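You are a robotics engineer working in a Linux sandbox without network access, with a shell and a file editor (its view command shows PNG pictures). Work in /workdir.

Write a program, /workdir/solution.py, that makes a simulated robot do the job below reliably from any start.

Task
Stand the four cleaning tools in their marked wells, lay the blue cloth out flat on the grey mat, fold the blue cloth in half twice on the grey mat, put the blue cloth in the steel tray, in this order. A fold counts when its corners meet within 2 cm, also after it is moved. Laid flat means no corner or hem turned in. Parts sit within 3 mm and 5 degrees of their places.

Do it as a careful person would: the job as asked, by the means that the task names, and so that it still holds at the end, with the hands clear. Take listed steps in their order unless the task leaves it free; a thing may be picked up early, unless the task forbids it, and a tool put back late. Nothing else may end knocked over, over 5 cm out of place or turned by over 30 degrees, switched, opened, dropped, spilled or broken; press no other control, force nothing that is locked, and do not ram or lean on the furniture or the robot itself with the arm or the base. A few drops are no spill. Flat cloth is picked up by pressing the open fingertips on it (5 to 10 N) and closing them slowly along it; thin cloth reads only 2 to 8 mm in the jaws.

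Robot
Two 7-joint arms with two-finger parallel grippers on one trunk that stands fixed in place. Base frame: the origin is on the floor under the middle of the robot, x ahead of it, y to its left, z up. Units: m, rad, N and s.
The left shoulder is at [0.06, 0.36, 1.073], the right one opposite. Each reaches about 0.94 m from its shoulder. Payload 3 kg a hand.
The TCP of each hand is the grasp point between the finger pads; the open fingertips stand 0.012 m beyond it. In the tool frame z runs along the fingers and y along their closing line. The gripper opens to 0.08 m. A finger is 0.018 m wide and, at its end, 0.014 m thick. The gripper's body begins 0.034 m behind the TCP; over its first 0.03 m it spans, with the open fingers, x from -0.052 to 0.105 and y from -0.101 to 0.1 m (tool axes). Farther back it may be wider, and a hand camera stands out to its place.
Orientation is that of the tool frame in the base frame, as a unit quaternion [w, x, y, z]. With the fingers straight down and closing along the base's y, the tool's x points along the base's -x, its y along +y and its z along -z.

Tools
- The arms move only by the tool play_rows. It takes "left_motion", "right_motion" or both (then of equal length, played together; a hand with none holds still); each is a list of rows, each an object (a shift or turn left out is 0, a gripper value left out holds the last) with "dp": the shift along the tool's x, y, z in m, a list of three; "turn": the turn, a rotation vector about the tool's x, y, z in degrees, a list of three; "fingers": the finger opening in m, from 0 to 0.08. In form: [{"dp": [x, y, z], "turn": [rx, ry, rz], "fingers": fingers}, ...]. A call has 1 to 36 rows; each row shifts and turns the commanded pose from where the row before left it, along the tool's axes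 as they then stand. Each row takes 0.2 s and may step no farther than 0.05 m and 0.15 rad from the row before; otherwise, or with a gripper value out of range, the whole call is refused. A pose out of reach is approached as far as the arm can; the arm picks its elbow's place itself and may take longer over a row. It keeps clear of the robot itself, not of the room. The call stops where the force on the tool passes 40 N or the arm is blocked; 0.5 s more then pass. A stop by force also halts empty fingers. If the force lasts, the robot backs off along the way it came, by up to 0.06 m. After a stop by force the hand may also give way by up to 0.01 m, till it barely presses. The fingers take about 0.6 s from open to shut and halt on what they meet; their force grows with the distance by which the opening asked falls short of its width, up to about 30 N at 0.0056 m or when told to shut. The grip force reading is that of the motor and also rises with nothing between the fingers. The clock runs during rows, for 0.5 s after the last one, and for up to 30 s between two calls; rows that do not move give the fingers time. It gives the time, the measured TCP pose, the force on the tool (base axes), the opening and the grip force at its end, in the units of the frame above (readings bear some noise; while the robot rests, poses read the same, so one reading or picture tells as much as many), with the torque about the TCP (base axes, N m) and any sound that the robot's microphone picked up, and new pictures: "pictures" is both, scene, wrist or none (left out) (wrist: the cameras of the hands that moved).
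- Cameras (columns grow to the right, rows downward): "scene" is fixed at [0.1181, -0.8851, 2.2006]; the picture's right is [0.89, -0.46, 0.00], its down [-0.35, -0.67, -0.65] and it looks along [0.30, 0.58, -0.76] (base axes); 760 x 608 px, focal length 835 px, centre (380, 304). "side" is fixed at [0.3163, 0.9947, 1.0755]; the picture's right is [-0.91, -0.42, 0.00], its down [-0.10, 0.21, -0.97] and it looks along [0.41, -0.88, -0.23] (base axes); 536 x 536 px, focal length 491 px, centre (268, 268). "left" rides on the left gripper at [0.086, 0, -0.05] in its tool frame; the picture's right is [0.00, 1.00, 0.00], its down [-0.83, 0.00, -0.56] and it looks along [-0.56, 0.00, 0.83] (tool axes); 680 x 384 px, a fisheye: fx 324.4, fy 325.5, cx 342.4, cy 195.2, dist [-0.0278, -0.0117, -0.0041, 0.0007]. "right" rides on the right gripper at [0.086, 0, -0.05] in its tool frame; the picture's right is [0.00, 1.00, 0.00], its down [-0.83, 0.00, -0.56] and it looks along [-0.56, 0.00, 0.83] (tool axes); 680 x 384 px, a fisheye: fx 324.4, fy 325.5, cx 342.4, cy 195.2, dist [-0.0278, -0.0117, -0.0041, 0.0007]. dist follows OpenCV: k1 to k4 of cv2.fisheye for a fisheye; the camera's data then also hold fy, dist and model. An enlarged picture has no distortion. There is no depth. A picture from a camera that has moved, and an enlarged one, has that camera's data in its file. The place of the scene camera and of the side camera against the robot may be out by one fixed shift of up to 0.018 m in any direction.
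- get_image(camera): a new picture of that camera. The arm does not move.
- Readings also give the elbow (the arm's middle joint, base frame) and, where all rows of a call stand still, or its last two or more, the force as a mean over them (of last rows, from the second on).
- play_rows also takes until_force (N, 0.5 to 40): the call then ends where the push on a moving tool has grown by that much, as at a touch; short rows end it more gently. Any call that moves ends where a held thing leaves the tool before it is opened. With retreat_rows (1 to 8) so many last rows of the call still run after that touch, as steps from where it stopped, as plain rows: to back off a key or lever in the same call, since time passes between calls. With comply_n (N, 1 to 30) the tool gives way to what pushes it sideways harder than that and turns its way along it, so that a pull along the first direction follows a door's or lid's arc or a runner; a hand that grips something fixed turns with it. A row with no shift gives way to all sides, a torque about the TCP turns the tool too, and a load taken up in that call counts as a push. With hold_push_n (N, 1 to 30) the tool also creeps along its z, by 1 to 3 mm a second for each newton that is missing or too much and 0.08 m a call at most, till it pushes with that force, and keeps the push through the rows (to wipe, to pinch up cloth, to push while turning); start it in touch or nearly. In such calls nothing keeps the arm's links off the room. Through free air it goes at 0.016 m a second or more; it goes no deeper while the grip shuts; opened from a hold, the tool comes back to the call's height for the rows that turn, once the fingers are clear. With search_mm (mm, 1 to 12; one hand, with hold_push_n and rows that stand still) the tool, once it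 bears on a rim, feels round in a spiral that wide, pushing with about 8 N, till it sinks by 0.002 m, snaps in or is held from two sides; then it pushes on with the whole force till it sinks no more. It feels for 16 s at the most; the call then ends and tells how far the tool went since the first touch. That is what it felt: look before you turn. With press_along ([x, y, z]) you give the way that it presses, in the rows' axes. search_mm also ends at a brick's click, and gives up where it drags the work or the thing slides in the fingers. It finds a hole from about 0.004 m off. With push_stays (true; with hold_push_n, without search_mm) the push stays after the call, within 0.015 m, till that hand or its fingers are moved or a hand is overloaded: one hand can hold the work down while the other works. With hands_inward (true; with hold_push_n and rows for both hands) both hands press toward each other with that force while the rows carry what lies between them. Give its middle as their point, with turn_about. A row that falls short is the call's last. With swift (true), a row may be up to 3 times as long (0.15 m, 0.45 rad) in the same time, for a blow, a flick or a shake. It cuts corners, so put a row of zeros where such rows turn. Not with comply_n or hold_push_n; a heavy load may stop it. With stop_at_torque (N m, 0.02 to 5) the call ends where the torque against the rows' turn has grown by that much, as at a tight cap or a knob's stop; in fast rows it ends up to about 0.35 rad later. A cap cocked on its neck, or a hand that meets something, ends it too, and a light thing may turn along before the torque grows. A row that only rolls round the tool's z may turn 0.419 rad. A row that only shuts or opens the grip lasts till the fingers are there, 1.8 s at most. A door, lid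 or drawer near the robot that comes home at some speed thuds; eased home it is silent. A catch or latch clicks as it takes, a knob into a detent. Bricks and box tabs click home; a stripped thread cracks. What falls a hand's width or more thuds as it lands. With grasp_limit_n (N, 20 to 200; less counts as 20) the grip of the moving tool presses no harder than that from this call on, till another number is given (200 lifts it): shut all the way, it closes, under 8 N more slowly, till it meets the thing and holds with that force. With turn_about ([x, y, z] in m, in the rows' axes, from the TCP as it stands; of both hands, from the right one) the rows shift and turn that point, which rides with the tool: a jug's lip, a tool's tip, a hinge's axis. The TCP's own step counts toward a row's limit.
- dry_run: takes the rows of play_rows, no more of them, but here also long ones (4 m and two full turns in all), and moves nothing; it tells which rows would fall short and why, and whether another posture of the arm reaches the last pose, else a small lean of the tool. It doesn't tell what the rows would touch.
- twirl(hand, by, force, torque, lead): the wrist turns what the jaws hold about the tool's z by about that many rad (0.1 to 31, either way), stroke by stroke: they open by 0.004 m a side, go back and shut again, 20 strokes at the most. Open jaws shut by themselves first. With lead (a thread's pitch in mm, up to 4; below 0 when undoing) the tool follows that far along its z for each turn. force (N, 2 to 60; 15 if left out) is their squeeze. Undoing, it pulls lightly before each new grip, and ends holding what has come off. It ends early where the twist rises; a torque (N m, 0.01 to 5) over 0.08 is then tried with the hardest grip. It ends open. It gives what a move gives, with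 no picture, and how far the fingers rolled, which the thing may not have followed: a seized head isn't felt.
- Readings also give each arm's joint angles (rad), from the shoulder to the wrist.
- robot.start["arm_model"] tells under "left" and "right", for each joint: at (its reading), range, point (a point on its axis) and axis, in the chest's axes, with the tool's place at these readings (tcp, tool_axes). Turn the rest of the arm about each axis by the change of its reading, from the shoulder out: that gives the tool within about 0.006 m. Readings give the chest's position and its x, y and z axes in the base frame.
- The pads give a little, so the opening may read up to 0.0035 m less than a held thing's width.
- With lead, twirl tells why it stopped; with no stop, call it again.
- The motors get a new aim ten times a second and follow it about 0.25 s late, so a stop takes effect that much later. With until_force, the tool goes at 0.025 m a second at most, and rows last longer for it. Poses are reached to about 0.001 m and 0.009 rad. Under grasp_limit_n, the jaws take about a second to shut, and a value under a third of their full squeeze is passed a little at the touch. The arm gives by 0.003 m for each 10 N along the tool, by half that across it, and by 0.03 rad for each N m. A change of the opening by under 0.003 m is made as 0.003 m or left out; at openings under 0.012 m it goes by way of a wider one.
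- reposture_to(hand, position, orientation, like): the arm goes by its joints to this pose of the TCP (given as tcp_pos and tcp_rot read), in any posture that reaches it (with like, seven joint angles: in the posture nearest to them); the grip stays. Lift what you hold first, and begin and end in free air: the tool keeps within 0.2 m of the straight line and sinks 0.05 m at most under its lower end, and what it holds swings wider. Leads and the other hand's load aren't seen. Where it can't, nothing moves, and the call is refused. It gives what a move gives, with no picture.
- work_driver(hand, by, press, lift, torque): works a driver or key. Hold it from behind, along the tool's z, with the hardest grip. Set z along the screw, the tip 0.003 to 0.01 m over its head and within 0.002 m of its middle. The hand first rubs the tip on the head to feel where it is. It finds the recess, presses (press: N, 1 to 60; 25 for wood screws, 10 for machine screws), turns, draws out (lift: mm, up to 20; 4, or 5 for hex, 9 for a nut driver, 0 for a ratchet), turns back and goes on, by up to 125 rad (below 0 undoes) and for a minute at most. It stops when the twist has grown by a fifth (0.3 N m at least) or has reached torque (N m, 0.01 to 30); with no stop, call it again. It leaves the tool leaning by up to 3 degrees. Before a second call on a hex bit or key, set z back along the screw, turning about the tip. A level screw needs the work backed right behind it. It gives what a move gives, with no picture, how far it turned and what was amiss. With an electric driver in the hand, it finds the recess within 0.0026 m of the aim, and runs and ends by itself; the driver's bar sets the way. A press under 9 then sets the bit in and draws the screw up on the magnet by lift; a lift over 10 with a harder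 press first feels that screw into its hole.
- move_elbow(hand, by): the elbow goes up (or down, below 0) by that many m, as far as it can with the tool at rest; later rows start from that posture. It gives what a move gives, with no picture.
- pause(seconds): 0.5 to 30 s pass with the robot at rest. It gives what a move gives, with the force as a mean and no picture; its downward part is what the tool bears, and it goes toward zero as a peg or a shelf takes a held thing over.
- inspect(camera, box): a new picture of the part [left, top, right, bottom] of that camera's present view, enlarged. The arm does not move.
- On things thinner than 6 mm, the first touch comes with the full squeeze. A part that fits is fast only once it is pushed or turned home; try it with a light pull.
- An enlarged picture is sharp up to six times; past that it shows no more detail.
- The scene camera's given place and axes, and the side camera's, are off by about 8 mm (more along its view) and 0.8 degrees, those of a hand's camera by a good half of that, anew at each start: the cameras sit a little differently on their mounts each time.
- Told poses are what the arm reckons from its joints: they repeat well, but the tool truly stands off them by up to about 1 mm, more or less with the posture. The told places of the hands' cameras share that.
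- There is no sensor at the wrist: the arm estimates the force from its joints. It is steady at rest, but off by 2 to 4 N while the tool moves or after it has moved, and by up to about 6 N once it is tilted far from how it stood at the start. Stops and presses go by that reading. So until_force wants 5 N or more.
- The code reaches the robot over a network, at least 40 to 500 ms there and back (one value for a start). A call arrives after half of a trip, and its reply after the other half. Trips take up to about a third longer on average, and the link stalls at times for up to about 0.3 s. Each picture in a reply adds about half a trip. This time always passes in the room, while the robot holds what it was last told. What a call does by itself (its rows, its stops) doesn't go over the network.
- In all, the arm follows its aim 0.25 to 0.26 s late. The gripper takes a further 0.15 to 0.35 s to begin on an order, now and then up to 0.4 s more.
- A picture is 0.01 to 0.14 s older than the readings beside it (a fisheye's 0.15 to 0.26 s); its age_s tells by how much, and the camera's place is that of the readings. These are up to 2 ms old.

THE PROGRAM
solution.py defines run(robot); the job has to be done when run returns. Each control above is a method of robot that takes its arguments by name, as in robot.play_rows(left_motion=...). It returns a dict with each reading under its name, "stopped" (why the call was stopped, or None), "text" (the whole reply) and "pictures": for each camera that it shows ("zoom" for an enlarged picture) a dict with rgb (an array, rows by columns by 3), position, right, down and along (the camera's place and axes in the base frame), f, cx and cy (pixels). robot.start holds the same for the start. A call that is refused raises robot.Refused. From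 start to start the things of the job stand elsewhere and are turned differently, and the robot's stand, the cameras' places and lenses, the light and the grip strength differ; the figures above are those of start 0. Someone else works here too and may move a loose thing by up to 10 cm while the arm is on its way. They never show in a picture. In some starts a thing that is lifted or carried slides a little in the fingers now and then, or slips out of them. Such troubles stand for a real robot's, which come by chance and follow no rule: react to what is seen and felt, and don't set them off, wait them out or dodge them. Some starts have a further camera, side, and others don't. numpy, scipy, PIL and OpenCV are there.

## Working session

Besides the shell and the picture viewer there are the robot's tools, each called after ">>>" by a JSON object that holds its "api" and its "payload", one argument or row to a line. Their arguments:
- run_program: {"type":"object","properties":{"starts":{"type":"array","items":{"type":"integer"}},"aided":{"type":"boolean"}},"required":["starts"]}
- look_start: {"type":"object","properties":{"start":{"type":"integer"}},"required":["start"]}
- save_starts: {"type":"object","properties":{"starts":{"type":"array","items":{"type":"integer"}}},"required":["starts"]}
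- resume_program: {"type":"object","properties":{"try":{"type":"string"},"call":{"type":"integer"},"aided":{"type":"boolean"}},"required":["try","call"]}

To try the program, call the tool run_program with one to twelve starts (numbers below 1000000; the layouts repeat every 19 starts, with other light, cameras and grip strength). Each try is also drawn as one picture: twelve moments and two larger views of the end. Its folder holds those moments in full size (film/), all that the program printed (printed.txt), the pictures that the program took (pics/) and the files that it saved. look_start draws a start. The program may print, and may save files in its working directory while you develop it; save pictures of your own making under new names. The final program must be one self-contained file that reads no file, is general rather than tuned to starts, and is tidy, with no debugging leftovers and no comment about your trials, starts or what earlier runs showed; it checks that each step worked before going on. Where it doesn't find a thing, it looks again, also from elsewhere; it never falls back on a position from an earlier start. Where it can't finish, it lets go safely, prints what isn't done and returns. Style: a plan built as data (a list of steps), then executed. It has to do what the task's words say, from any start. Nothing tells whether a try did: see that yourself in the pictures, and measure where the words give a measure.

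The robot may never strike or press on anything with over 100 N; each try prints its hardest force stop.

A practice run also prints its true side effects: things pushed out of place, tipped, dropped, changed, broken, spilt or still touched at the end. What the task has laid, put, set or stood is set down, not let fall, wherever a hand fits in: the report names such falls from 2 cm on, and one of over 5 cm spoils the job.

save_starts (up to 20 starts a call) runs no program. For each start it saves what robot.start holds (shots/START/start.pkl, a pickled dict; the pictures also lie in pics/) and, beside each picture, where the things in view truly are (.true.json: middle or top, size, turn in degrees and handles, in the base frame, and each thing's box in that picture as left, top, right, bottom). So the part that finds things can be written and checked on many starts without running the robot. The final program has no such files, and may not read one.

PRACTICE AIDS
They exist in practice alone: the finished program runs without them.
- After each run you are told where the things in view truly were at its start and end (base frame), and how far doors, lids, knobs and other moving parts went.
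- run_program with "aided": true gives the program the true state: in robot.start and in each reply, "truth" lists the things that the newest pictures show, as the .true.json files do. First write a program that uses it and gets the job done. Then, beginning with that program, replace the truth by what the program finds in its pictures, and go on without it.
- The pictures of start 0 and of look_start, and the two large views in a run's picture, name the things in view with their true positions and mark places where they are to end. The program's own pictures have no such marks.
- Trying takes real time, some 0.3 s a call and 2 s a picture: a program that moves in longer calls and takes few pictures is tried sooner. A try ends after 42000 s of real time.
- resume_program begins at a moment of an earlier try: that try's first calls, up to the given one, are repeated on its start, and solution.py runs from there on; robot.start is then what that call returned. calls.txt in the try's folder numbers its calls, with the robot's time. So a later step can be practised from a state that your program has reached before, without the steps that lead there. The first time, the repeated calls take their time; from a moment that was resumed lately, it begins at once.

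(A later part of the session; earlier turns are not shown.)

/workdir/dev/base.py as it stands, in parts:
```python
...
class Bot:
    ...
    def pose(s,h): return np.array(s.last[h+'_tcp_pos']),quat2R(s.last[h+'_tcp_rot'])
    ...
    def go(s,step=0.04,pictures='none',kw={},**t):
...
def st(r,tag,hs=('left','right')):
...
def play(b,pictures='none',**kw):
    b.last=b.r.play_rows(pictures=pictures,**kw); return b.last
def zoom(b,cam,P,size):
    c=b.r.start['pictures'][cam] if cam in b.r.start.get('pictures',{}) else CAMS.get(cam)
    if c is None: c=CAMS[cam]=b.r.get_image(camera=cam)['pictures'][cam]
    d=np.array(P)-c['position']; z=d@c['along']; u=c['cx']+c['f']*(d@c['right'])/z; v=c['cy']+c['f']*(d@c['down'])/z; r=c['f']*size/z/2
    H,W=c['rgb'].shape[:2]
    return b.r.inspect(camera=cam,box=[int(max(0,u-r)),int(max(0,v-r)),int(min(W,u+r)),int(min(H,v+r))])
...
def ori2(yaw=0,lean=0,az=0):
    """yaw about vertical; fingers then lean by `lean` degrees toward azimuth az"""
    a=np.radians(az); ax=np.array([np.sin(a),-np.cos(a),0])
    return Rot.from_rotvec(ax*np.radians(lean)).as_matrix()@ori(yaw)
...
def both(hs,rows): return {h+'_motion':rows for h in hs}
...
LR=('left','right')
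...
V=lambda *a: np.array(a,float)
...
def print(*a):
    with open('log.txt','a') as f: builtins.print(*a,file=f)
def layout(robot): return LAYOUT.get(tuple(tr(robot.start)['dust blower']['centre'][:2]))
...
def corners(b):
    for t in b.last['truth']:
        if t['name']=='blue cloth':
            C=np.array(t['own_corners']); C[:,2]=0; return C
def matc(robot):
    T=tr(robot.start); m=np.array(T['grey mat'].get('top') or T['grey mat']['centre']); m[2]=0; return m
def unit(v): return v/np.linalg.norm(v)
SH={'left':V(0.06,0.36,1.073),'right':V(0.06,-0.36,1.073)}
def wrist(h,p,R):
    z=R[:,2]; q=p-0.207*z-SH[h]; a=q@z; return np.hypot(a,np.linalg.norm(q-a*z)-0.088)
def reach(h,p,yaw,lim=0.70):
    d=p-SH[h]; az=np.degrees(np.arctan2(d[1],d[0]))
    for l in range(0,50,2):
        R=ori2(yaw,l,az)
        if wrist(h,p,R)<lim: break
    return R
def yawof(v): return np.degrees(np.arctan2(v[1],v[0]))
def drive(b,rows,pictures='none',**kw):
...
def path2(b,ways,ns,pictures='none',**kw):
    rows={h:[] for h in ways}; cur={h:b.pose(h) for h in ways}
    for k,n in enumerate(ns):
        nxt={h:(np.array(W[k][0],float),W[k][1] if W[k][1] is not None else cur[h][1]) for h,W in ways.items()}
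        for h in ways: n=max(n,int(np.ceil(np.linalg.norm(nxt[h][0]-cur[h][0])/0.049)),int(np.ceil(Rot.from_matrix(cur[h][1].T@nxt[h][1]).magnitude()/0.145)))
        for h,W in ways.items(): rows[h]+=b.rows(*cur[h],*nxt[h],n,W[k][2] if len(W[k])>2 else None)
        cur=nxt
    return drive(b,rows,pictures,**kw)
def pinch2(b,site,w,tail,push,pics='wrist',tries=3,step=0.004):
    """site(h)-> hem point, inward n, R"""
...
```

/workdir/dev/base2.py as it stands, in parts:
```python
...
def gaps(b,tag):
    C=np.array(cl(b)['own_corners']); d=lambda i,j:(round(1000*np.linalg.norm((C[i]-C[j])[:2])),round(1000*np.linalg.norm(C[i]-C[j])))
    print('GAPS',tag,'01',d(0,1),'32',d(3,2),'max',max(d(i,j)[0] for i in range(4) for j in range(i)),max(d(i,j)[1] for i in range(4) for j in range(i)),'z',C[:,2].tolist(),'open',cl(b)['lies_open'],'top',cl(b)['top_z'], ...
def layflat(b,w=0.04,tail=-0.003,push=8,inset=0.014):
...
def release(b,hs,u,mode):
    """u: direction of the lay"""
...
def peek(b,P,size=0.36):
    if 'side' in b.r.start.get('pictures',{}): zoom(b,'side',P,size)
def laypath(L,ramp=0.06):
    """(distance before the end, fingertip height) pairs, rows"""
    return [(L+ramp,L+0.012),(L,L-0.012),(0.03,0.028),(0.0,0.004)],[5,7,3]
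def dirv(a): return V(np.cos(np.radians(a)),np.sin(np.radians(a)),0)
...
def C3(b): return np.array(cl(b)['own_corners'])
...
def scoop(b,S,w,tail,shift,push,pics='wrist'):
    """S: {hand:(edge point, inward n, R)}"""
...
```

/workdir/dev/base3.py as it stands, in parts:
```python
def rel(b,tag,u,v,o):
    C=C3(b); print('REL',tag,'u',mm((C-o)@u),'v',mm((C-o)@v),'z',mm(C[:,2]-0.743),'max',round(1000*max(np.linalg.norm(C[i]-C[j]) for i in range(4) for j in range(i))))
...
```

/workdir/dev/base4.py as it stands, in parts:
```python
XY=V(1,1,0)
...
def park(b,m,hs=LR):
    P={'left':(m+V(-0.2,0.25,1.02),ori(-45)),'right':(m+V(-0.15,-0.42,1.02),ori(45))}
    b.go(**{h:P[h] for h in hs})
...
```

View /tmp/a.png

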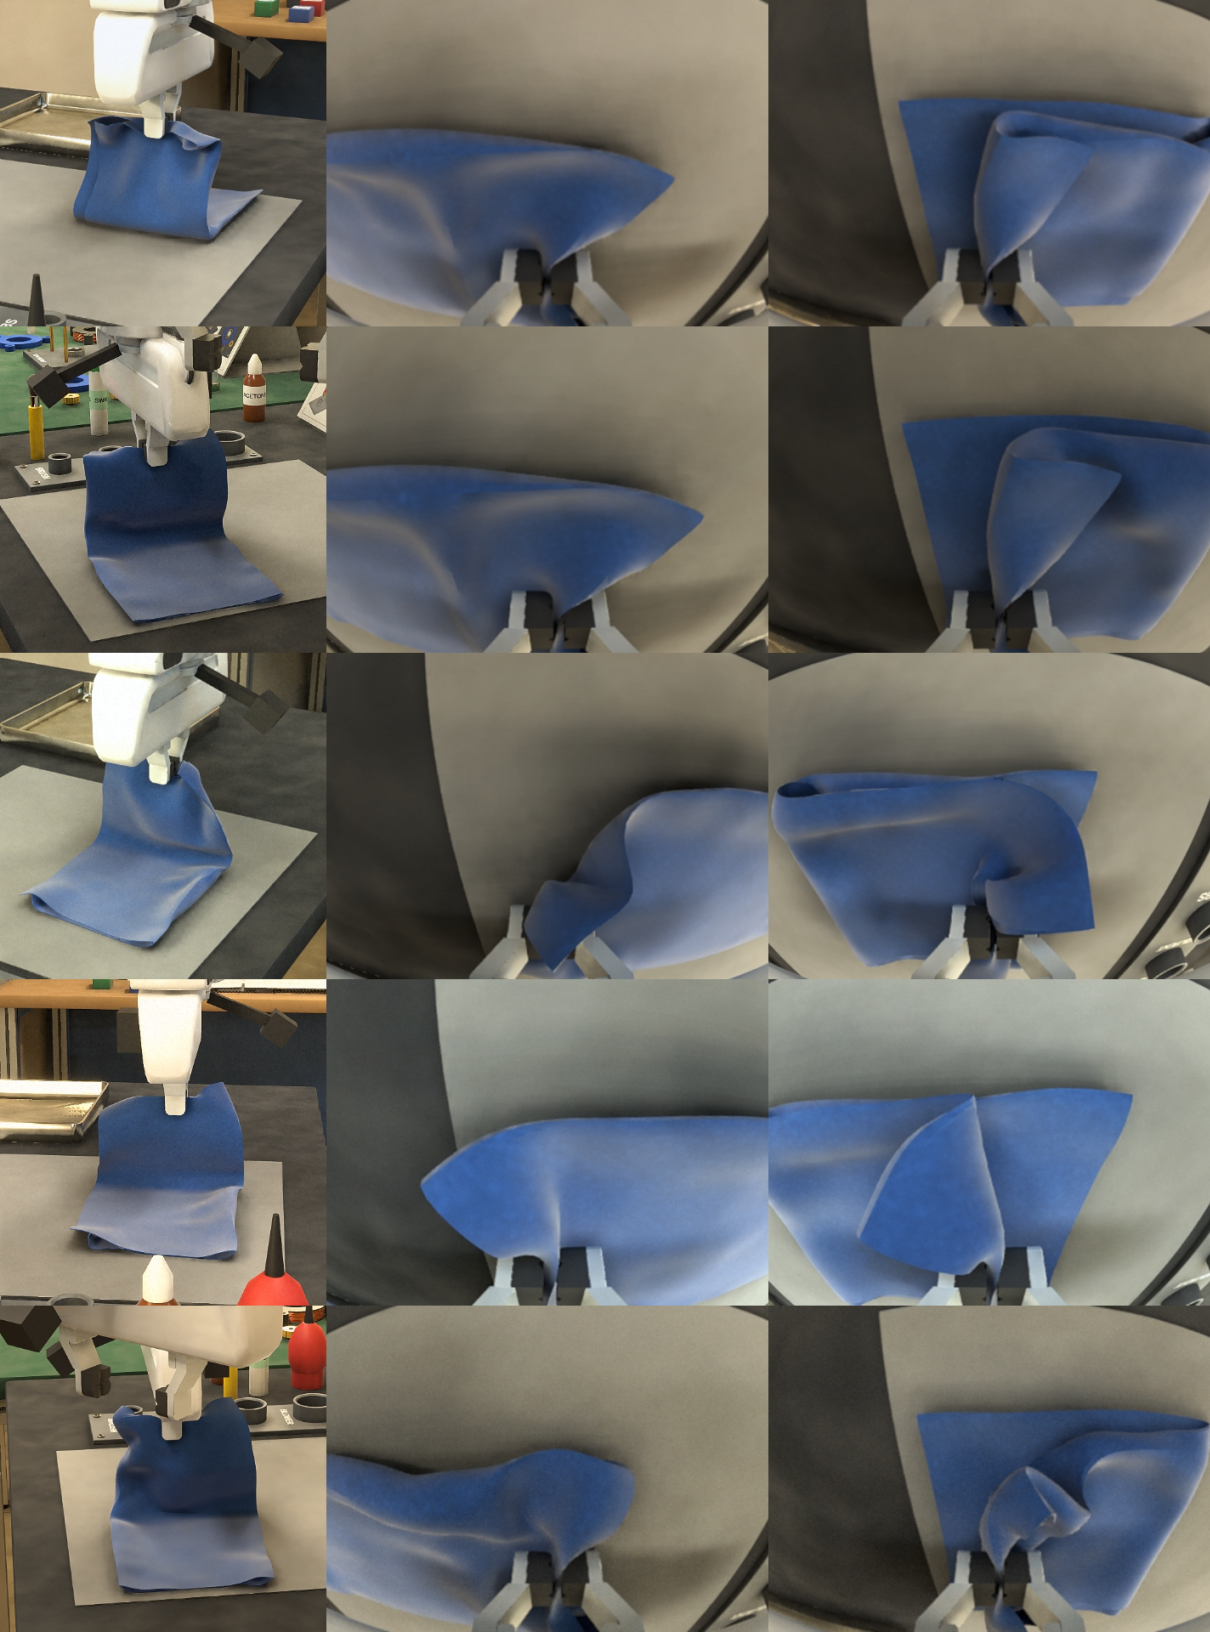

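```bash
cd /workdir; cat > dev/base5.py <<'EOF'
def tilt(R,deg,az):
    a=np.radians(az); return Rot.from_rotvec(V(np.sin(a),-np.cos(a),0)*np.radians(deg)).as_matrix()@R
def press(b,hs,force,rows=4):
    for k in range(3):
        play(b,**both(hs,[{}]*rows),hold_push_n=force)
        if min(b.last[h+'_force'][2] for h in hs)>force*0.75: break
def ironflat(b,force):
    C=corners(b); e=unit(C[3]-C[0]); n=np.array([e[1],-e[0],0])
    P={'left':C[3]-0.012*e+0.016*n,'right':C[0]+0.012*e+0.016*n}
    b.go(**{h:(P[h]+0.79*Z,None,0.0) for h in LR}); b.go(**{h:(P[h]+0.76*Z,None) for h in LR},step=0.015)
    press(b,LR,force); play(b,**both(LR,[{}]*3),hold_push_n=force)
    b.go(**{h:(P[h]+0.82*Z,None) for h in LR})
def fold1m(b,m,d2,w=0.04,inset=0.016,bias=0.0):
    def site(h):
        if h is None: return LR
        C=corners(b); e=unit(C[2]-C[1]); n=np.array([e[1],-e[0],0]); s=1 if h=='left' else -1
        p=(C[2] if s>0 else C[1])-(0.138-bias)*n-s*inset*e
        return p,n,reach(h,p+0.755*Z,yawof(e)-90-90*s,0.708)
    b.go(**{h:(site(h)[0]+0.82*Z,site(h)[2]) for h in LR})
    G=pinch2(b,site,w,-w/2,8,pics='none')
    if not G: return
    d=np.linalg.norm(G['left'][0]-G['right'][0])/2+0.001
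    st(path2(b,{h:[(G[h][0]+0.79*Z,None),(G[h][0]+0.89*Z,None)] for h in LR},[3,6],'wrist'),'hang'); rel(b,'hang',X,Y,m)
    if min(b.last[h+'_opening'] for h in LR)<0.0005: return
    u=dirv(d2); v=dirv(d2+90)
    S=m+V(-0.178+0.138*abs(v[0])+0.069*u[0],-0.173+0.138*v[1]+0.069*abs(u[1]),0); E=S-0.049*u; W={h:[] for h in LR}
    pts,ns=laypath(0.138-w/2,0.03)
    for back,hh in pts:
        for h,s in(('right',-1),('left',1)):
            p=E+back*u+s*d*v+(0.7548+hh)*Z; W[h].append((p,reach(h,p,d2-90*s,0.708)))
    st(path2(b,W,[9]+ns),'laid1')
    release(b,LR,-u,'push'); rel(b,'FOLD1',u,v,S); gaps(b,'FOLD1')
    return True
def endover2(b,m,w,ik,il,leans,force,over=0.0):
    C=C3(b)*XY; g=unit(C[[0,1]].mean(0)-C[[2,3]].mean(0)); u=np.array([-g[1],g[0],0]); d2=yawof(u); o=C[[2,3]].mean(0)
    K=C[[0,1]].mean(0); K=K+(max(C[[0,1]]@g)-K@g)*g
    R0={'right':ori2(d2+180,leans[1],d2+180),'left':ori2(d2,leans[0],d2)}
    S={'right':(K-ik*u,-g,tilt(R0['right'],2.5,yawof(-g))),'left':(K-(0.134-il)*u,-g,tilt(R0['left'],2.5,yawof(-g)))}
    b.go(left=(S['left'][0]+0.92*Z-0.04*u+0.15*Y,S['left'][2]),right=(S['right'][0]+0.92*Z-0.08*Y,S['right'][2]))
    st(b.go(**{h:(S[h][0]+0.82*Z,S[h][2],w) for h in LR},pictures='wrist'),'over'); rel(b,'before',u,g,o)
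    st(scoop(b,S,w,-0.005,0.5,8),'scoop'); rel(b,'closed',u,g,o)
    e=w-0.005; P={h:b.pose(h)[0]*XY for h in LR}; r=0.138-e
    end=lambda s: P['right']+(s-2*r-0.052)*g+0.76*Z
    s=next((s for s in np.arange(0,0.15,0.01) if wrist('right',end(s),tilt(R0['right'],6,yawof(-g)))<0.708),0.145)
    l=next((l for l in range(0,16,2) if wrist('right',end(s),tilt(R0['right'],l,yawof(-g)))<0.708),15); print('drag',s,l)
    R1={h:tilt(R0[h],l,yawof(-g)) for h in LR}
    arc=lambda a:(s-r*(1-np.cos(np.radians(a))),0.762+0.85*r*np.sin(np.radians(a)))
    pts=[arc(a) for a in (15,30,50,70,90)] if s<0.005 else [(-0.005,0.785),((s-0.05)/2,0.83),(s-0.05,0.857),((s-0.05+s-r)/2,0.855),arc(90)]
    st(path2(b,{h:[(P[h]+a*g+z*Z,R0[h]) for a,z in pts] for h in LR},[1,2,2,1,1] if s else [1]*5,'wrist'),'top'); rel(b,'top',u,g,o)
    C=C3(b)*XY; o=C[[2,3]].mean(0); peek(b,o+0.1*g-0.069*u+0.8*Z,0.3)
    sh=o+(e-over)*g-ik*u-P['right']; F={h:P[h]+sh for h in LR}
    W={h:[(F[h]+r*(1+np.cos(a))*g+(0.762+0.85*r*np.sin(a))*Z,R1[h]) for a in np.radians([110,130,150])]+[(F[h]+0.772*Z,R1[h])] for h in LR}
    st(path2(b,W,[2,1,1,4],'wrist'),'down'); rel(b,'down',u,g,o)
    drive(b,{h:[{'fingers':0.04}] for h in LR})
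    path2(b,{h:[(F[h]+0.776*Z,None),(F[h]-0.038*g+0.774*Z,None),(F[h]-0.051*g+0.766*Z,None)] for h in LR},[1,4,2]); rel(b,'swept',u,g,o)
    press(b,LR,force); st(b.last,'iron')
    st(path2(b,{h:[(b.pose(h)[0]+0.03*Z,None),(b.pose(h)[0]+0.12*Z,None)] for h in LR},[2,3],'wrist'),'up'); rel(b,'FOLD2',u,g,o)
    b.go(left=(o+V(-0.15,0.15,0.98),None),right=(o+V(-0.05,-0.2,0.95),None)); park(b,m,['left']); peek(b,o+0.069*(g-u)+0.76*Z,0.25)
    return o,u,g
def dragK(b,m,u,g,w,inset,tail,roll,zc,ang=0):
    h='right'; T=m+V(0.145,-0.325,0); C=C3(b)*XY; o=C.mean(0); Q=o+0.069*(g-u)
    n=Rot.from_euler('z',ang,degrees=True).apply(-u); t=np.array([-n[1],n[0],0])
    P=o+inset*t; P=P+(min(C@n)-P@n)*n
    y0=yawof(n)%360+90
    l0=next((l for l in range(0,30,2) if wrist(h,P+0.756*Z,ori2(y0,l,y0+180))<0.708),30)
    Rs=tilt(ori2(y0,l0,y0+180),roll,yawof(n)); b.go(right=(P+0.86*Z,Rs,w),pictures='wrist')
    st(scoop(b,{h:(P,n,Rs)},w,tail,0.5,8),'scoop3',[h]); rel(b,'closed3',u,g,o)
    p0=b.pose(h)[0]*XY; a0=yawof(p0-Q); r=np.linalg.norm(p0-Q)
    T1=T-V(np.clip(T[0]-0.85,0,0.015),0,0)
    a1=next((a for a in range(-50,-100,-5) if np.linalg.norm((T1+r*dirv(a)-SH[h])[:2])<0.835),-95)
    P1=T1+(r+0.005)*dirv(a1); W=[]; print('drag',l0,a0,a1,r)
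    c1=p0+0.1*dirv(-35); c2=P1-0.15*dirv(a1); c=Q.copy(); N=24
    for k in np.linspace(0,1,N+1)[1:]:
        q=(1-k)**3*p0+3*k*(1-k)**2*c1+3*k*k*(1-k)*c2+k**3*P1; c=q-r*unit(q-c); a=yawof(q-c)
        q=q+(0.765+(zc-0.765)*min(1,k/0.2,(1-k)/0.16))*Z; y=y0+a-a0; az=yawof(q-SH[h])
        l=next((l for l in range(0,44,2) if wrist(h,q,ori2(y,l,az))<0.708),44); W.append((q,ori2(y,l,az)))
    st(path2(b,{h:W[:14]},[1]*14),'mid',[h]); rel(b,'mid',X,Y,T); peek(b,W[13][0]-0.04*Z+0.04*Y,0.3)
    st(path2(b,{h:W[14:]},[1]*10,'wrist'),'in',[h]); rel(b,'in',X,Y,T)
    drive(b,{h:[{'fingers':0.03}]}); path2(b,{h:[(b.pose(h)[0]+0.05*Z,None),(T+V(-0.12,-0.05,0.95),None)]},[3,5],'wrist'); rel(b,'TRAY',X,Y,T); zoom(b,'scene',T+0.75*Z,0.3)
EOF
cat dev/base.py dev/base2.py dev/base3.py dev/base4.py dev/base5.py > solution.py; cat >> solution.py <<'EOF'
@guard
def run(robot):
    b=Bot(robot); L=layout(robot); m=matc(robot)
    # iron after flat, d2, K inset, scoop w, inset, angle
    var={0:(1,-30,.016,.05,.015,0),1:(0,-30,.016,.06,.02,0),2:(1,-35,.025,.06,.015,0),3:(0,-35,.025,.05,.025,0),4:(1,-30,.016,.06,.025,0),5:(0,-30,.016,.05,.015,0),
         6:(1,-30,.025,.05,.02,0),7:(0,-25,.016,.06,.015,0),8:(1,-25,.016,.05,.025,0),9:(1,-35,.025,.07,.02,0),14:(0,-30,.025,.06,.025,0),11:(1,-30,.016,.045,.02,0)}[L]; print('var',var)
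    if not layflat(b): return
    rel(b,'flat',X,Y,m)
    if var[0]: ironflat(b,15); rel(b,'ironed',X,Y,m)
    if not fold1m(b,m,var[1],bias=0.003): return
    o,u,g=endover2(b,m,0.04,var[2],0.014,(15,7),12)
    dragK(b,m,u,g,var[3],var[4],-0.005,4,0.81,var[5])
EOF
python3 -c "import ast;ast.parse(open('solution.py').read())"
```

```text
(no output)
```

>>> {"api": "run_program", "payload": {
  "starts": [0,1,2,3,4,5,6,7,8,9,11,14],
  "aided": true
}}

```text
start 0: the program ran to its end; ended at 134 s after 60 calls; force stops 0; side effects: none; picture: runs/018_start0/film.png
truly, at the start (base frame, m): dust blower middle [0.562, 0.526, 0.797], turned 94.0 degrees; dropper bottle middle [0.863, 0.533, 0.785], turned 16.0 degrees; swab tube middle [0.635, 0.5, 0.789], turned -106.0 degrees; lens brush middle [0.76, 0.489, 0.791], turned -67.0 degrees; blue cloth middle [0.635, -0.203, 0.746], its own corners [[0.568, -0.313, 0.741], [0.723, -0.351, 0.741], [0.626, -0.121, 0.749], [0.561, -0.05, 0.741]], 51% lying open; grey mat top [0.718, 0.165, 0.742], turned -90.0 degrees; steel tray top [0.863, -0.16, 0.744], turned -90.0 degrees
truly, at the end (base frame, m): dust blower middle [0.562, 0.526, 0.797], turned 94.0 degrees; dropper bottle middle [0.863, 0.533, 0.785], turned 16.0 degrees; swab tube middle [0.635, 0.5, 0.789], turned -106.0 degrees; lens brush middle [0.76, 0.489, 0.791], turned -67.0 degrees; blue cloth middle [0.876, -0.176, 0.752], its own corners [[0.855, -0.228, 0.78], [0.877, -0.243, 0.781], [0.91, -0.244, 0.745], [0.907, -0.235, 0.753]], 22% lying open; grey mat top [0.718, 0.165, 0.742], turned -90.0 degrees; steel tray top [0.863, -0.16, 0.744], turned -90.0 degrees; steel tray middle [0.863, -0.16, 0.752], turned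 -90.0 degrees; thumb nut middle [0.718, 0.698, 0.746], turned 90.0 degrees

start 1: the program ran to its end; ended at 128 s after 52 calls; force stops 0; side effects: none; picture: runs/018_start1/film.png
truly, at the start (base frame, m): dust blower middle [0.792, 0.562, 0.797], turned 124.0 degrees; dropper bottle middle [0.695, 0.59, 0.785], turned -121.0 degrees; swab tube middle [0.73, 0.542, 0.789], turned -91.0 degrees; lens brush middle [0.694, 0.522, 0.791], turned -84.0 degrees; blue cloth middle [0.565, -0.153, 0.746], its own corners [[0.492, -0.26, 0.741], [0.644, -0.306, 0.741], [0.561, -0.072, 0.749], [0.501, 0.004, 0.741]], 51% lying open; grey mat top [0.668, 0.215, 0.742], turned -90.0 degrees; steel tray top [0.813, -0.11, 0.744], turned -90.0 degrees; steel tray middle [0.813, -0.11, 0.752], turned -90.0 degrees
truly, at the end (base frame, m): dust blower middle [0.792, 0.562, 0.797], turned 124.0 degrees; dropper bottle middle [0.695, 0.59, 0.785], turned -121.0 degrees; swab tube middle [0.73, 0.542, 0.789], turned -91.0 degrees; lens brush middle [0.694, 0.522, 0.791], turned -84.0 degrees; blue cloth middle [0.829, -0.107, 0.75], its own corners [[0.877, -0.178, 0.772], [0.868, -0.188, 0.745], [0.86, -0.17, 0.744], [0.845, -0.146, 0.744]], 26% lying open; grey mat top [0.668, 0.215, 0.742], turned -90.0 degrees; steel tray top [0.813, -0.11, 0.744], turned -90.0 degrees; steel tray middle [0.813, -0.11, 0.752], turned -90.0 degrees; thumb nut middle [0.668, 0.748, 0.746], turned 90.0 degrees

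start 2: the program ran to its end; ended at 148 s after 59 calls; force stops 0; side effects: none; picture: runs/018_start2/film.png
truly, at the start (base frame, m): dust blower middle [0.591, 0.404, 0.797], turned 59.0 degrees; dropper bottle middle [0.826, 0.402, 0.785], turned -64.0 degrees; swab tube middle [0.75, 0.365, 0.789], turned -91.0 degrees; lens brush middle [0.688, 0.413, 0.791], turned -91.0 degrees; blue cloth middle [0.591, -0.299, 0.746], its own corners [[0.503, -0.394, 0.741], [0.647, -0.462, 0.741], [0.598, -0.218, 0.75], [0.55, -0.134, 0.741]], 50% lying open; grey mat top [0.718, 0.065, 0.742], turned -90.0 degrees; steel tray top [0.863, -0.26, 0.744], turned -90.0 degrees
truly, at the end (base frame, m): dust blower middle [0.591, 0.404, 0.797], turned 59.0 degrees; dropper bottle middle [0.826, 0.402, 0.785], turned -64.0 degrees; swab tube middle [0.75, 0.365, 0.789], turned -91.0 degrees; lens brush middle [0.688, 0.413, 0.791], turned -91.0 degrees; blue cloth middle [0.883, -0.278, 0.751], its own corners [[0.855, -0.336, 0.764], [0.862, -0.333, 0.777], [0.919, -0.346, 0.745], [0.923, -0.337, 0.752]], 23% lying open; grey mat top [0.718, 0.065, 0.742], turned -90.0 degrees; steel tray top [0.863, -0.26, 0.744], turned -90.0 degrees; steel tray middle [0.863, -0.26, 0.752], turned -90.0 degrees; thumb nut middle [0.718, 0.598, 0.746], turned 90.0 degrees

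start 3: the program ran to its end; ended at 118 s after 55 calls; force stops 1, the hardest at 40 N; side effects: none; picture: runs/018_start3/film.png
truly, at the start (base frame, m): dust blower middle [0.575, 0.518, 0.797], turned 129.0 degrees; dropper bottle middle [0.842, 0.517, 0.785], turned 152.0 degrees; swab tube middle [0.763, 0.512, 0.789], turned -84.0 degrees; lens brush middle [0.635, 0.493, 0.791], turned -96.0 degrees; blue cloth middle [0.601, -0.191, 0.746], its own corners [[0.514, -0.286, 0.741], [0.659, -0.353, 0.741], [0.609, -0.109, 0.749], [0.559, -0.026, 0.741]], 51% lying open; grey mat top [0.718, 0.165, 0.742], turned -90.0 degrees; steel tray top [0.863, -0.16, 0.744], turned -90.0 degrees; steel tray middle [0.863, -0.16, 0.752], turned -90.0 degrees
truly, at the end (base frame, m): dust blower middle [0.575, 0.518, 0.797], turned 129.0 degrees; dropper bottle middle [0.842, 0.517, 0.785], turned 152.0 degrees; swab tube middle [0.763, 0.512, 0.789], turned -84.0 degrees; lens brush middle [0.635, 0.493, 0.791], turned -96.0 degrees; blue cloth middle [0.871, -0.117, 0.758], its own corners [[0.873, -0.22, 0.756], [0.881, -0.227, 0.767], [0.847, -0.045, 0.741], [0.82, -0.036, 0.741]], 25% lying open; grey mat top [0.718, 0.165, 0.742], turned -90.0 degrees; steel tray top [0.863, -0.16, 0.744], turned -90.0 degrees; steel tray middle [0.863, -0.16, 0.752], turned -90.0 degrees; thumb nut middle [0.718, 0.698, 0.746], turned 90.0 degrees

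start 4: the program ran to its end; ended at 125 s after 57 calls; force stops 0; side effects: none; picture: runs/018_start4/film.png
truly, at the start (base frame, m): dust blower middle [0.569, 0.405, 0.797], turned 84.0 degrees; dropper bottle middle [0.563, 0.329, 0.785], turned 33.0 degrees; swab tube middle [0.782, 0.365, 0.789], turned -86.0 degrees; lens brush middle [0.655, 0.413, 0.791], turned -71.0 degrees; blue cloth middle [0.621, -0.301, 0.746], its own corners [[0.561, -0.415, 0.741], [0.718, -0.443, 0.741], [0.607, -0.22, 0.749], [0.539, -0.152, 0.741]], 51% lying open; grey mat top [0.718, 0.065, 0.742], turned -90.0 degrees; steel tray top [0.863, -0.26, 0.744], turned -90.0 degrees; thumb nut middle [0.718, 0.598, 0.746], turned 90.0 degrees; thumb nut middle [0.788, 0.598, 0.746], turned 90.0 degrees
truly, at the end (base frame, m): dust blower middle [0.569, 0.405, 0.797], turned 84.0 degrees; dropper bottle middle [0.563, 0.329, 0.785], turned 33.0 degrees; swab tube middle [0.782, 0.365, 0.789], turned -86.0 degrees; lens brush middle [0.655, 0.413, 0.791], turned -71.0 degrees; blue cloth middle [0.863, -0.262, 0.75], its own corners [[0.895, -0.339, 0.745], [0.898, -0.338, 0.745], [0.898, -0.334, 0.745], [0.894, -0.324, 0.747]], 24% lying open; grey mat top [0.718, 0.065, 0.742], turned -90.0 degrees; steel tray top [0.863, -0.26, 0.744], turned -90.0 degrees; steel tray middle [0.863, -0.26, 0.752], turned -90.0 degrees; thumb nut middle [0.718, 0.598, 0.746], turned 90.0 degrees

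start 5: the program ran to its end; ended at 129 s after 54 calls; force stops 0; side effects: none; picture: runs/018_start5/film.png
truly, at the start (base frame, m): dust blower middle [0.397, 0.436, 0.797], turned -87.0 degrees; dropper bottle middle [0.774, 0.473, 0.785], turned 68.0 degrees; swab tube middle [0.562, 0.49, 0.789], turned -58.0 degrees; lens brush middle [0.464, 0.42, 0.791], turned -97.0 degrees; blue cloth middle [0.434, -0.216, 0.746], its own corners [[0.363, -0.328, 0.741], [0.521, -0.365, 0.741], [0.426, -0.135, 0.749], [0.362, -0.062, 0.741]], 51% lying open; grey mat top [0.568, 0.115, 0.742], turned -90.0 degrees; steel tray top [0.713, -0.21, 0.744], turned -90.0 degrees; steel tray middle [0.713, -0.21, 0.752], turned -90.0 degrees
truly, at the end (base frame, m): dust blower middle [0.397, 0.436, 0.797], turned -87.0 degrees; dropper bottle middle [0.774, 0.473, 0.785], turned 68.0 degrees; swab tube middle [0.562, 0.49, 0.789], turned -58.0 degrees; lens brush middle [0.464, 0.42, 0.791], turned -97.0 degrees; blue cloth middle [0.697, -0.154, 0.756], its own corners [[0.587, -0.102, 0.742], [0.661, -0.204, 0.745], [0.758, -0.152, 0.745], [0.718, 0.007, 0.743]], 60% lying open; grey mat top [0.568, 0.115, 0.742], turned -90.0 degrees; steel tray top [0.713, -0.21, 0.744], turned -90.0 degrees; steel tray middle [0.713, -0.21, 0.752], turned -90.0 degrees; thumb nut middle [0.568, 0.648, 0.746], turned 90.0 degrees

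start 6: the program ran to its end; ended at 148 s after 60 calls; force stops 0; side effects: none; picture: runs/018_start6/film.png
truly, at the start (base frame, m): dust blower middle [0.578, 0.46, 0.797], turned 70.0 degrees; dropper bottle middle [0.649, 0.495, 0.785], turned -121.0 degrees; swab tube middle [0.854, 0.47, 0.789], turned -86.0 degrees; lens brush middle [0.752, 0.453, 0.791], turned -117.0 degrees; blue cloth middle [0.628, -0.226, 0.746], its own corners [[0.56, -0.337, 0.741], [0.715, -0.374, 0.741], [0.619, -0.145, 0.749], [0.555, -0.073, 0.741]], 52% lying open; grey mat top [0.768, 0.115, 0.742], turned -90.0 degrees; steel tray top [0.913, -0.21, 0.744], turned -90.0 degrees; steel tray middle [0.913, -0.21, 0.752], turned -90.0 degrees
truly, at the end (base frame, m): dust blower middle [0.578, 0.46, 0.797], turned 70.0 degrees; dropper bottle middle [0.649, 0.495, 0.785], turned -121.0 degrees; swab tube middle [0.854, 0.47, 0.789], turned -86.0 degrees; lens brush middle [0.752, 0.453, 0.791], turned -117.0 degrees; blue cloth middle [0.886, -0.171, 0.757], its own corners [[0.894, -0.302, 0.748], [0.891, -0.295, 0.745], [0.892, -0.228, 0.745], [0.871, -0.111, 0.741]], 32% lying open; grey mat top [0.768, 0.115, 0.742], turned -90.0 degrees; steel tray top [0.918, -0.216, 0.744], turned -90.0 degrees; steel tray middle [0.918, -0.216, 0.752], turned -90.0 degrees; thumb nut middle [0.768, 0.648, 0.746], turned 90.0 degrees

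start 7: the program ran to its end; ended at 119 s after 52 calls; force stops 0; side effects: none; picture: runs/018_start7/film.png
truly, at the start (base frame, m): dust blower middle [0.524, 0.376, 0.797], turned -86.0 degrees; dropper bottle middle [0.614, 0.437, 0.785], turned 36.0 degrees; swab tube middle [0.744, 0.397, 0.789], turned -72.0 degrees; lens brush middle [0.681, 0.405, 0.791], turned -58.0 degrees; blue cloth middle [0.537, -0.288, 0.746], its own corners [[0.483, -0.405, 0.741], [0.641, -0.425, 0.741], [0.52, -0.208, 0.749], [0.447, -0.144, 0.741]], 51% lying open; grey mat top [0.618, 0.065, 0.742], turned -90.0 degrees; steel tray top [0.763, -0.26, 0.744], turned -90.0 degrees; steel tray middle [0.763, -0.26, 0.752], turned -90.0 degrees
truly, at the end (base frame, m): dust blower middle [0.524, 0.376, 0.797], turned -86.0 degrees; dropper bottle middle [0.614, 0.437, 0.785], turned 36.0 degrees; swab tube middle [0.744, 0.397, 0.789], turned -72.0 degrees; lens brush middle [0.681, 0.405, 0.791], turned -58.0 degrees; blue cloth middle [0.782, -0.258, 0.753], its own corners [[0.81, -0.346, 0.768], [0.807, -0.341, 0.752], [0.804, -0.325, 0.749], [0.803, -0.315, 0.746]], 24% lying open; grey mat top [0.618, 0.065, 0.742], turned -90.0 degrees; steel tray top [0.763, -0.26, 0.744], turned -90.0 degrees; steel tray middle [0.763, -0.26, 0.752], turned -90.0 degrees; thumb nut middle [0.618, 0.598, 0.746], turned 90.0 degrees

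start 8: the program ran to its end; ended at 131 s after 58 calls; force stops 1, the hardest at 40 N; side effects: none; picture: runs/018_start8/film.png
truly, at the start (base frame, m): dust blower middle [0.487, 0.431, 0.797], turned 128.0 degrees; dropper bottle middle [0.734, 0.407, 0.785], turned 43.0 degrees; swab tube middle [0.601, 0.435, 0.789], turned -103.0 degrees; lens brush middle [0.631, 0.381, 0.791], turned -92.0 degrees; blue cloth middle [0.497, -0.282, 0.746], its own corners [[0.449, -0.404, 0.741], [0.609, -0.413, 0.741], [0.475, -0.204, 0.749], [0.398, -0.144, 0.741]], 51% lying open; grey mat top [0.618, 0.065, 0.742], turned -90.0 degrees; steel tray top [0.763, -0.26, 0.744], turned -90.0 degrees; thumb nut middle [0.618, 0.598, 0.746], turned 90.0 degrees; steel tray middle [0.763, -0.26, 0.752], turned -90.0 degrees; thumb nut middle [0.688, 0.598, 0.746], turned 90.0 degrees; thumb nut middle [0.758, 0.598, 0.746], turned 90.0 degrees
truly, at the end (base frame, m): dust blower middle [0.487, 0.431, 0.797], turned 128.0 degrees; dropper bottle middle [0.734, 0.407, 0.785], turned 43.0 degrees; swab tube middle [0.601, 0.435, 0.789], turned -103.0 degrees; lens brush middle [0.631, 0.381, 0.791], turned -92.0 degrees; blue cloth middle [0.776, -0.255, 0.75], its own corners [[0.817, -0.337, 0.766], [0.826, -0.339, 0.763], [0.809, -0.333, 0.746], [0.817, -0.325, 0.753]], 27% lying open; grey mat top [0.618, 0.065, 0.742], turned -90.0 degrees; steel tray top [0.763, -0.26, 0.744], turned -90.0 degrees; steel tray middle [0.763, -0.26, 0.752], turned -90.0 degrees; thumb nut middle [0.618, 0.598, 0.746], turned 90.0 degrees

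start 9: the program ran to its end; ended at 137 s after 59 calls; force stops 0; side effects: none; picture: runs/018_start9/film.png
truly, at the start (base frame, m): dust blower middle [0.561, 0.563, 0.797], turned -99.0 degrees; dropper bottle middle [0.784, 0.497, 0.785], turned -113.0 degrees; swab tube middle [0.84, 0.432, 0.789], turned -56.0 degrees; lens brush middle [0.601, 0.491, 0.791], turned -64.0 degrees; blue cloth middle [0.548, -0.184, 0.746], its own corners [[0.459, -0.277, 0.741], [0.601, -0.348, 0.741], [0.558, -0.103, 0.749], [0.511, -0.019, 0.741]], 51% lying open; grey mat top [0.668, 0.165, 0.742], turned -90.0 degrees; steel tray top [0.813, -0.16, 0.744], turned -90.0 degrees; steel tray middle [0.813, -0.16, 0.752], turned -90.0 degrees; thumb nut middle [0.668, 0.698, 0.746], turned 90.0 degrees
truly, at the end (base frame, m): dust blower middle [0.561, 0.563, 0.797], turned -99.0 degrees; dropper bottle middle [0.784, 0.497, 0.785], turned -113.0 degrees; swab tube middle [0.84, 0.432, 0.789], turned -56.0 degrees; lens brush middle [0.601, 0.491, 0.791], turned -64.0 degrees; blue cloth middle [0.85, -0.175, 0.755], its own corners [[0.779, -0.215, 0.761], [0.793, -0.223, 0.77], [0.914, -0.218, 0.75], [0.912, -0.191, 0.757]], 19% lying open; grey mat top [0.668, 0.165, 0.742], turned -90.0 degrees; steel tray top [0.813, -0.16, 0.744], turned -90.0 degrees; steel tray middle [0.813, -0.16, 0.752], turned -90.0 degrees; thumb nut middle [0.668, 0.698, 0.746], turned 90.0 degrees

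start 11: the program ran to its end; ended at 124 s after 58 calls; force stops 0; side effects: none; picture: runs/018_start11/film.png
truly, at the start (base frame, m): dust blower middle [0.499, 0.408, 0.797], turned 115.0 degrees; dropper bottle middle [0.567, 0.418, 0.785], turned 75.0 degrees; swab tube middle [0.844, 0.401, 0.789], turned -60.0 degrees; lens brush middle [0.719, 0.486, 0.791], turned -106.0 degrees; blue cloth middle [0.551, -0.213, 0.746], its own corners [[0.476, -0.318, 0.741], [0.627, -0.367, 0.741], [0.552, -0.127, 0.746], [0.489, -0.054, 0.743]], 51% lying open; grey mat top [0.668, 0.115, 0.742], turned -90.0 degrees; steel tray top [0.813, -0.21, 0.744], turned -90.0 degrees; steel tray middle [0.813, -0.21, 0.752], turned -90.0 degrees; thumb nut middle [0.668, 0.648, 0.746], turned 90.0 degrees; thumb nut middle [0.738, 0.648, 0.746], turned 90.0 degrees
truly, at the end (base frame, m): dust blower middle [0.499, 0.408, 0.797], turned 115.0 degrees; dropper bottle middle [0.567, 0.418, 0.785], turned 75.0 degrees; swab tube middle [0.844, 0.401, 0.789], turned -60.0 degrees; lens brush middle [0.719, 0.486, 0.791], turned -106.0 degrees; blue cloth middle [0.822, -0.186, 0.757], its own corners [[0.861, -0.288, 0.756], [0.868, -0.286, 0.75], [0.867, -0.28, 0.746], [0.795, -0.097, 0.741]], 29% lying open; grey mat top [0.668, 0.115, 0.742], turned -90.0 degrees; steel tray top [0.813, -0.21, 0.744], turned -90.0 degrees; steel tray middle [0.813, -0.21, 0.752], turned -90.0 degrees; thumb nut middle [0.668, 0.648, 0.746], turned 90.0 degrees

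start 14: the program ran to its end; ended at 132 s after 53 calls; force stops 0; side effects: none; picture: runs/018_start14/film.png
truly, at the start (base frame, m): dust blower middle [0.789, 0.495, 0.797], turned -8.0 degrees; dropper bottle middle [0.702, 0.55, 0.785], turned 155.0 degrees; swab tube middle [0.646, 0.509, 0.789], turned -107.0 degrees; lens brush middle [0.524, 0.487, 0.791], turned -70.0 degrees; blue cloth middle [0.539, -0.182, 0.746], its own corners [[0.468, -0.293, 0.741], [0.624, -0.333, 0.741], [0.533, -0.1, 0.749], [0.469, -0.028, 0.741]], 51% lying open; grey mat top [0.618, 0.165, 0.742], turned -90.0 degrees; steel tray top [0.763, -0.16, 0.744], turned -90.0 degrees; thumb nut middle [0.618, 0.698, 0.746], turned 90.0 degrees; thumb nut middle [0.688, 0.698, 0.746], turned 90.0 degrees; steel tray middle [0.763, -0.16, 0.752], turned -90.0 degrees; thumb nut middle [0.758, 0.698, 0.746], turned 90.0 degrees
truly, at the end (base frame, m): dust blower middle [0.789, 0.495, 0.797], turned -8.0 degrees; dropper bottle middle [0.702, 0.55, 0.785], turned 155.0 degrees; swab tube middle [0.646, 0.509, 0.789], turned -107.0 degrees; lens brush middle [0.524, 0.487, 0.791], turned -70.0 degrees; blue cloth middle [0.797, -0.157, 0.756], its own corners [[0.755, -0.206, 0.78], [0.766, -0.239, 0.778], [0.813, -0.211, 0.745], [0.757, -0.031, 0.75]], 31% lying open; grey mat top [0.618, 0.165, 0.742], turned -90.0 degrees; steel tray top [0.763, -0.16, 0.744], turned -90.0 degrees; steel tray middle [0.763, -0.16, 0.752], turned -90.0 degrees; thumb nut middle [0.618, 0.698, 0.746], turned 90.0 degrees
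```

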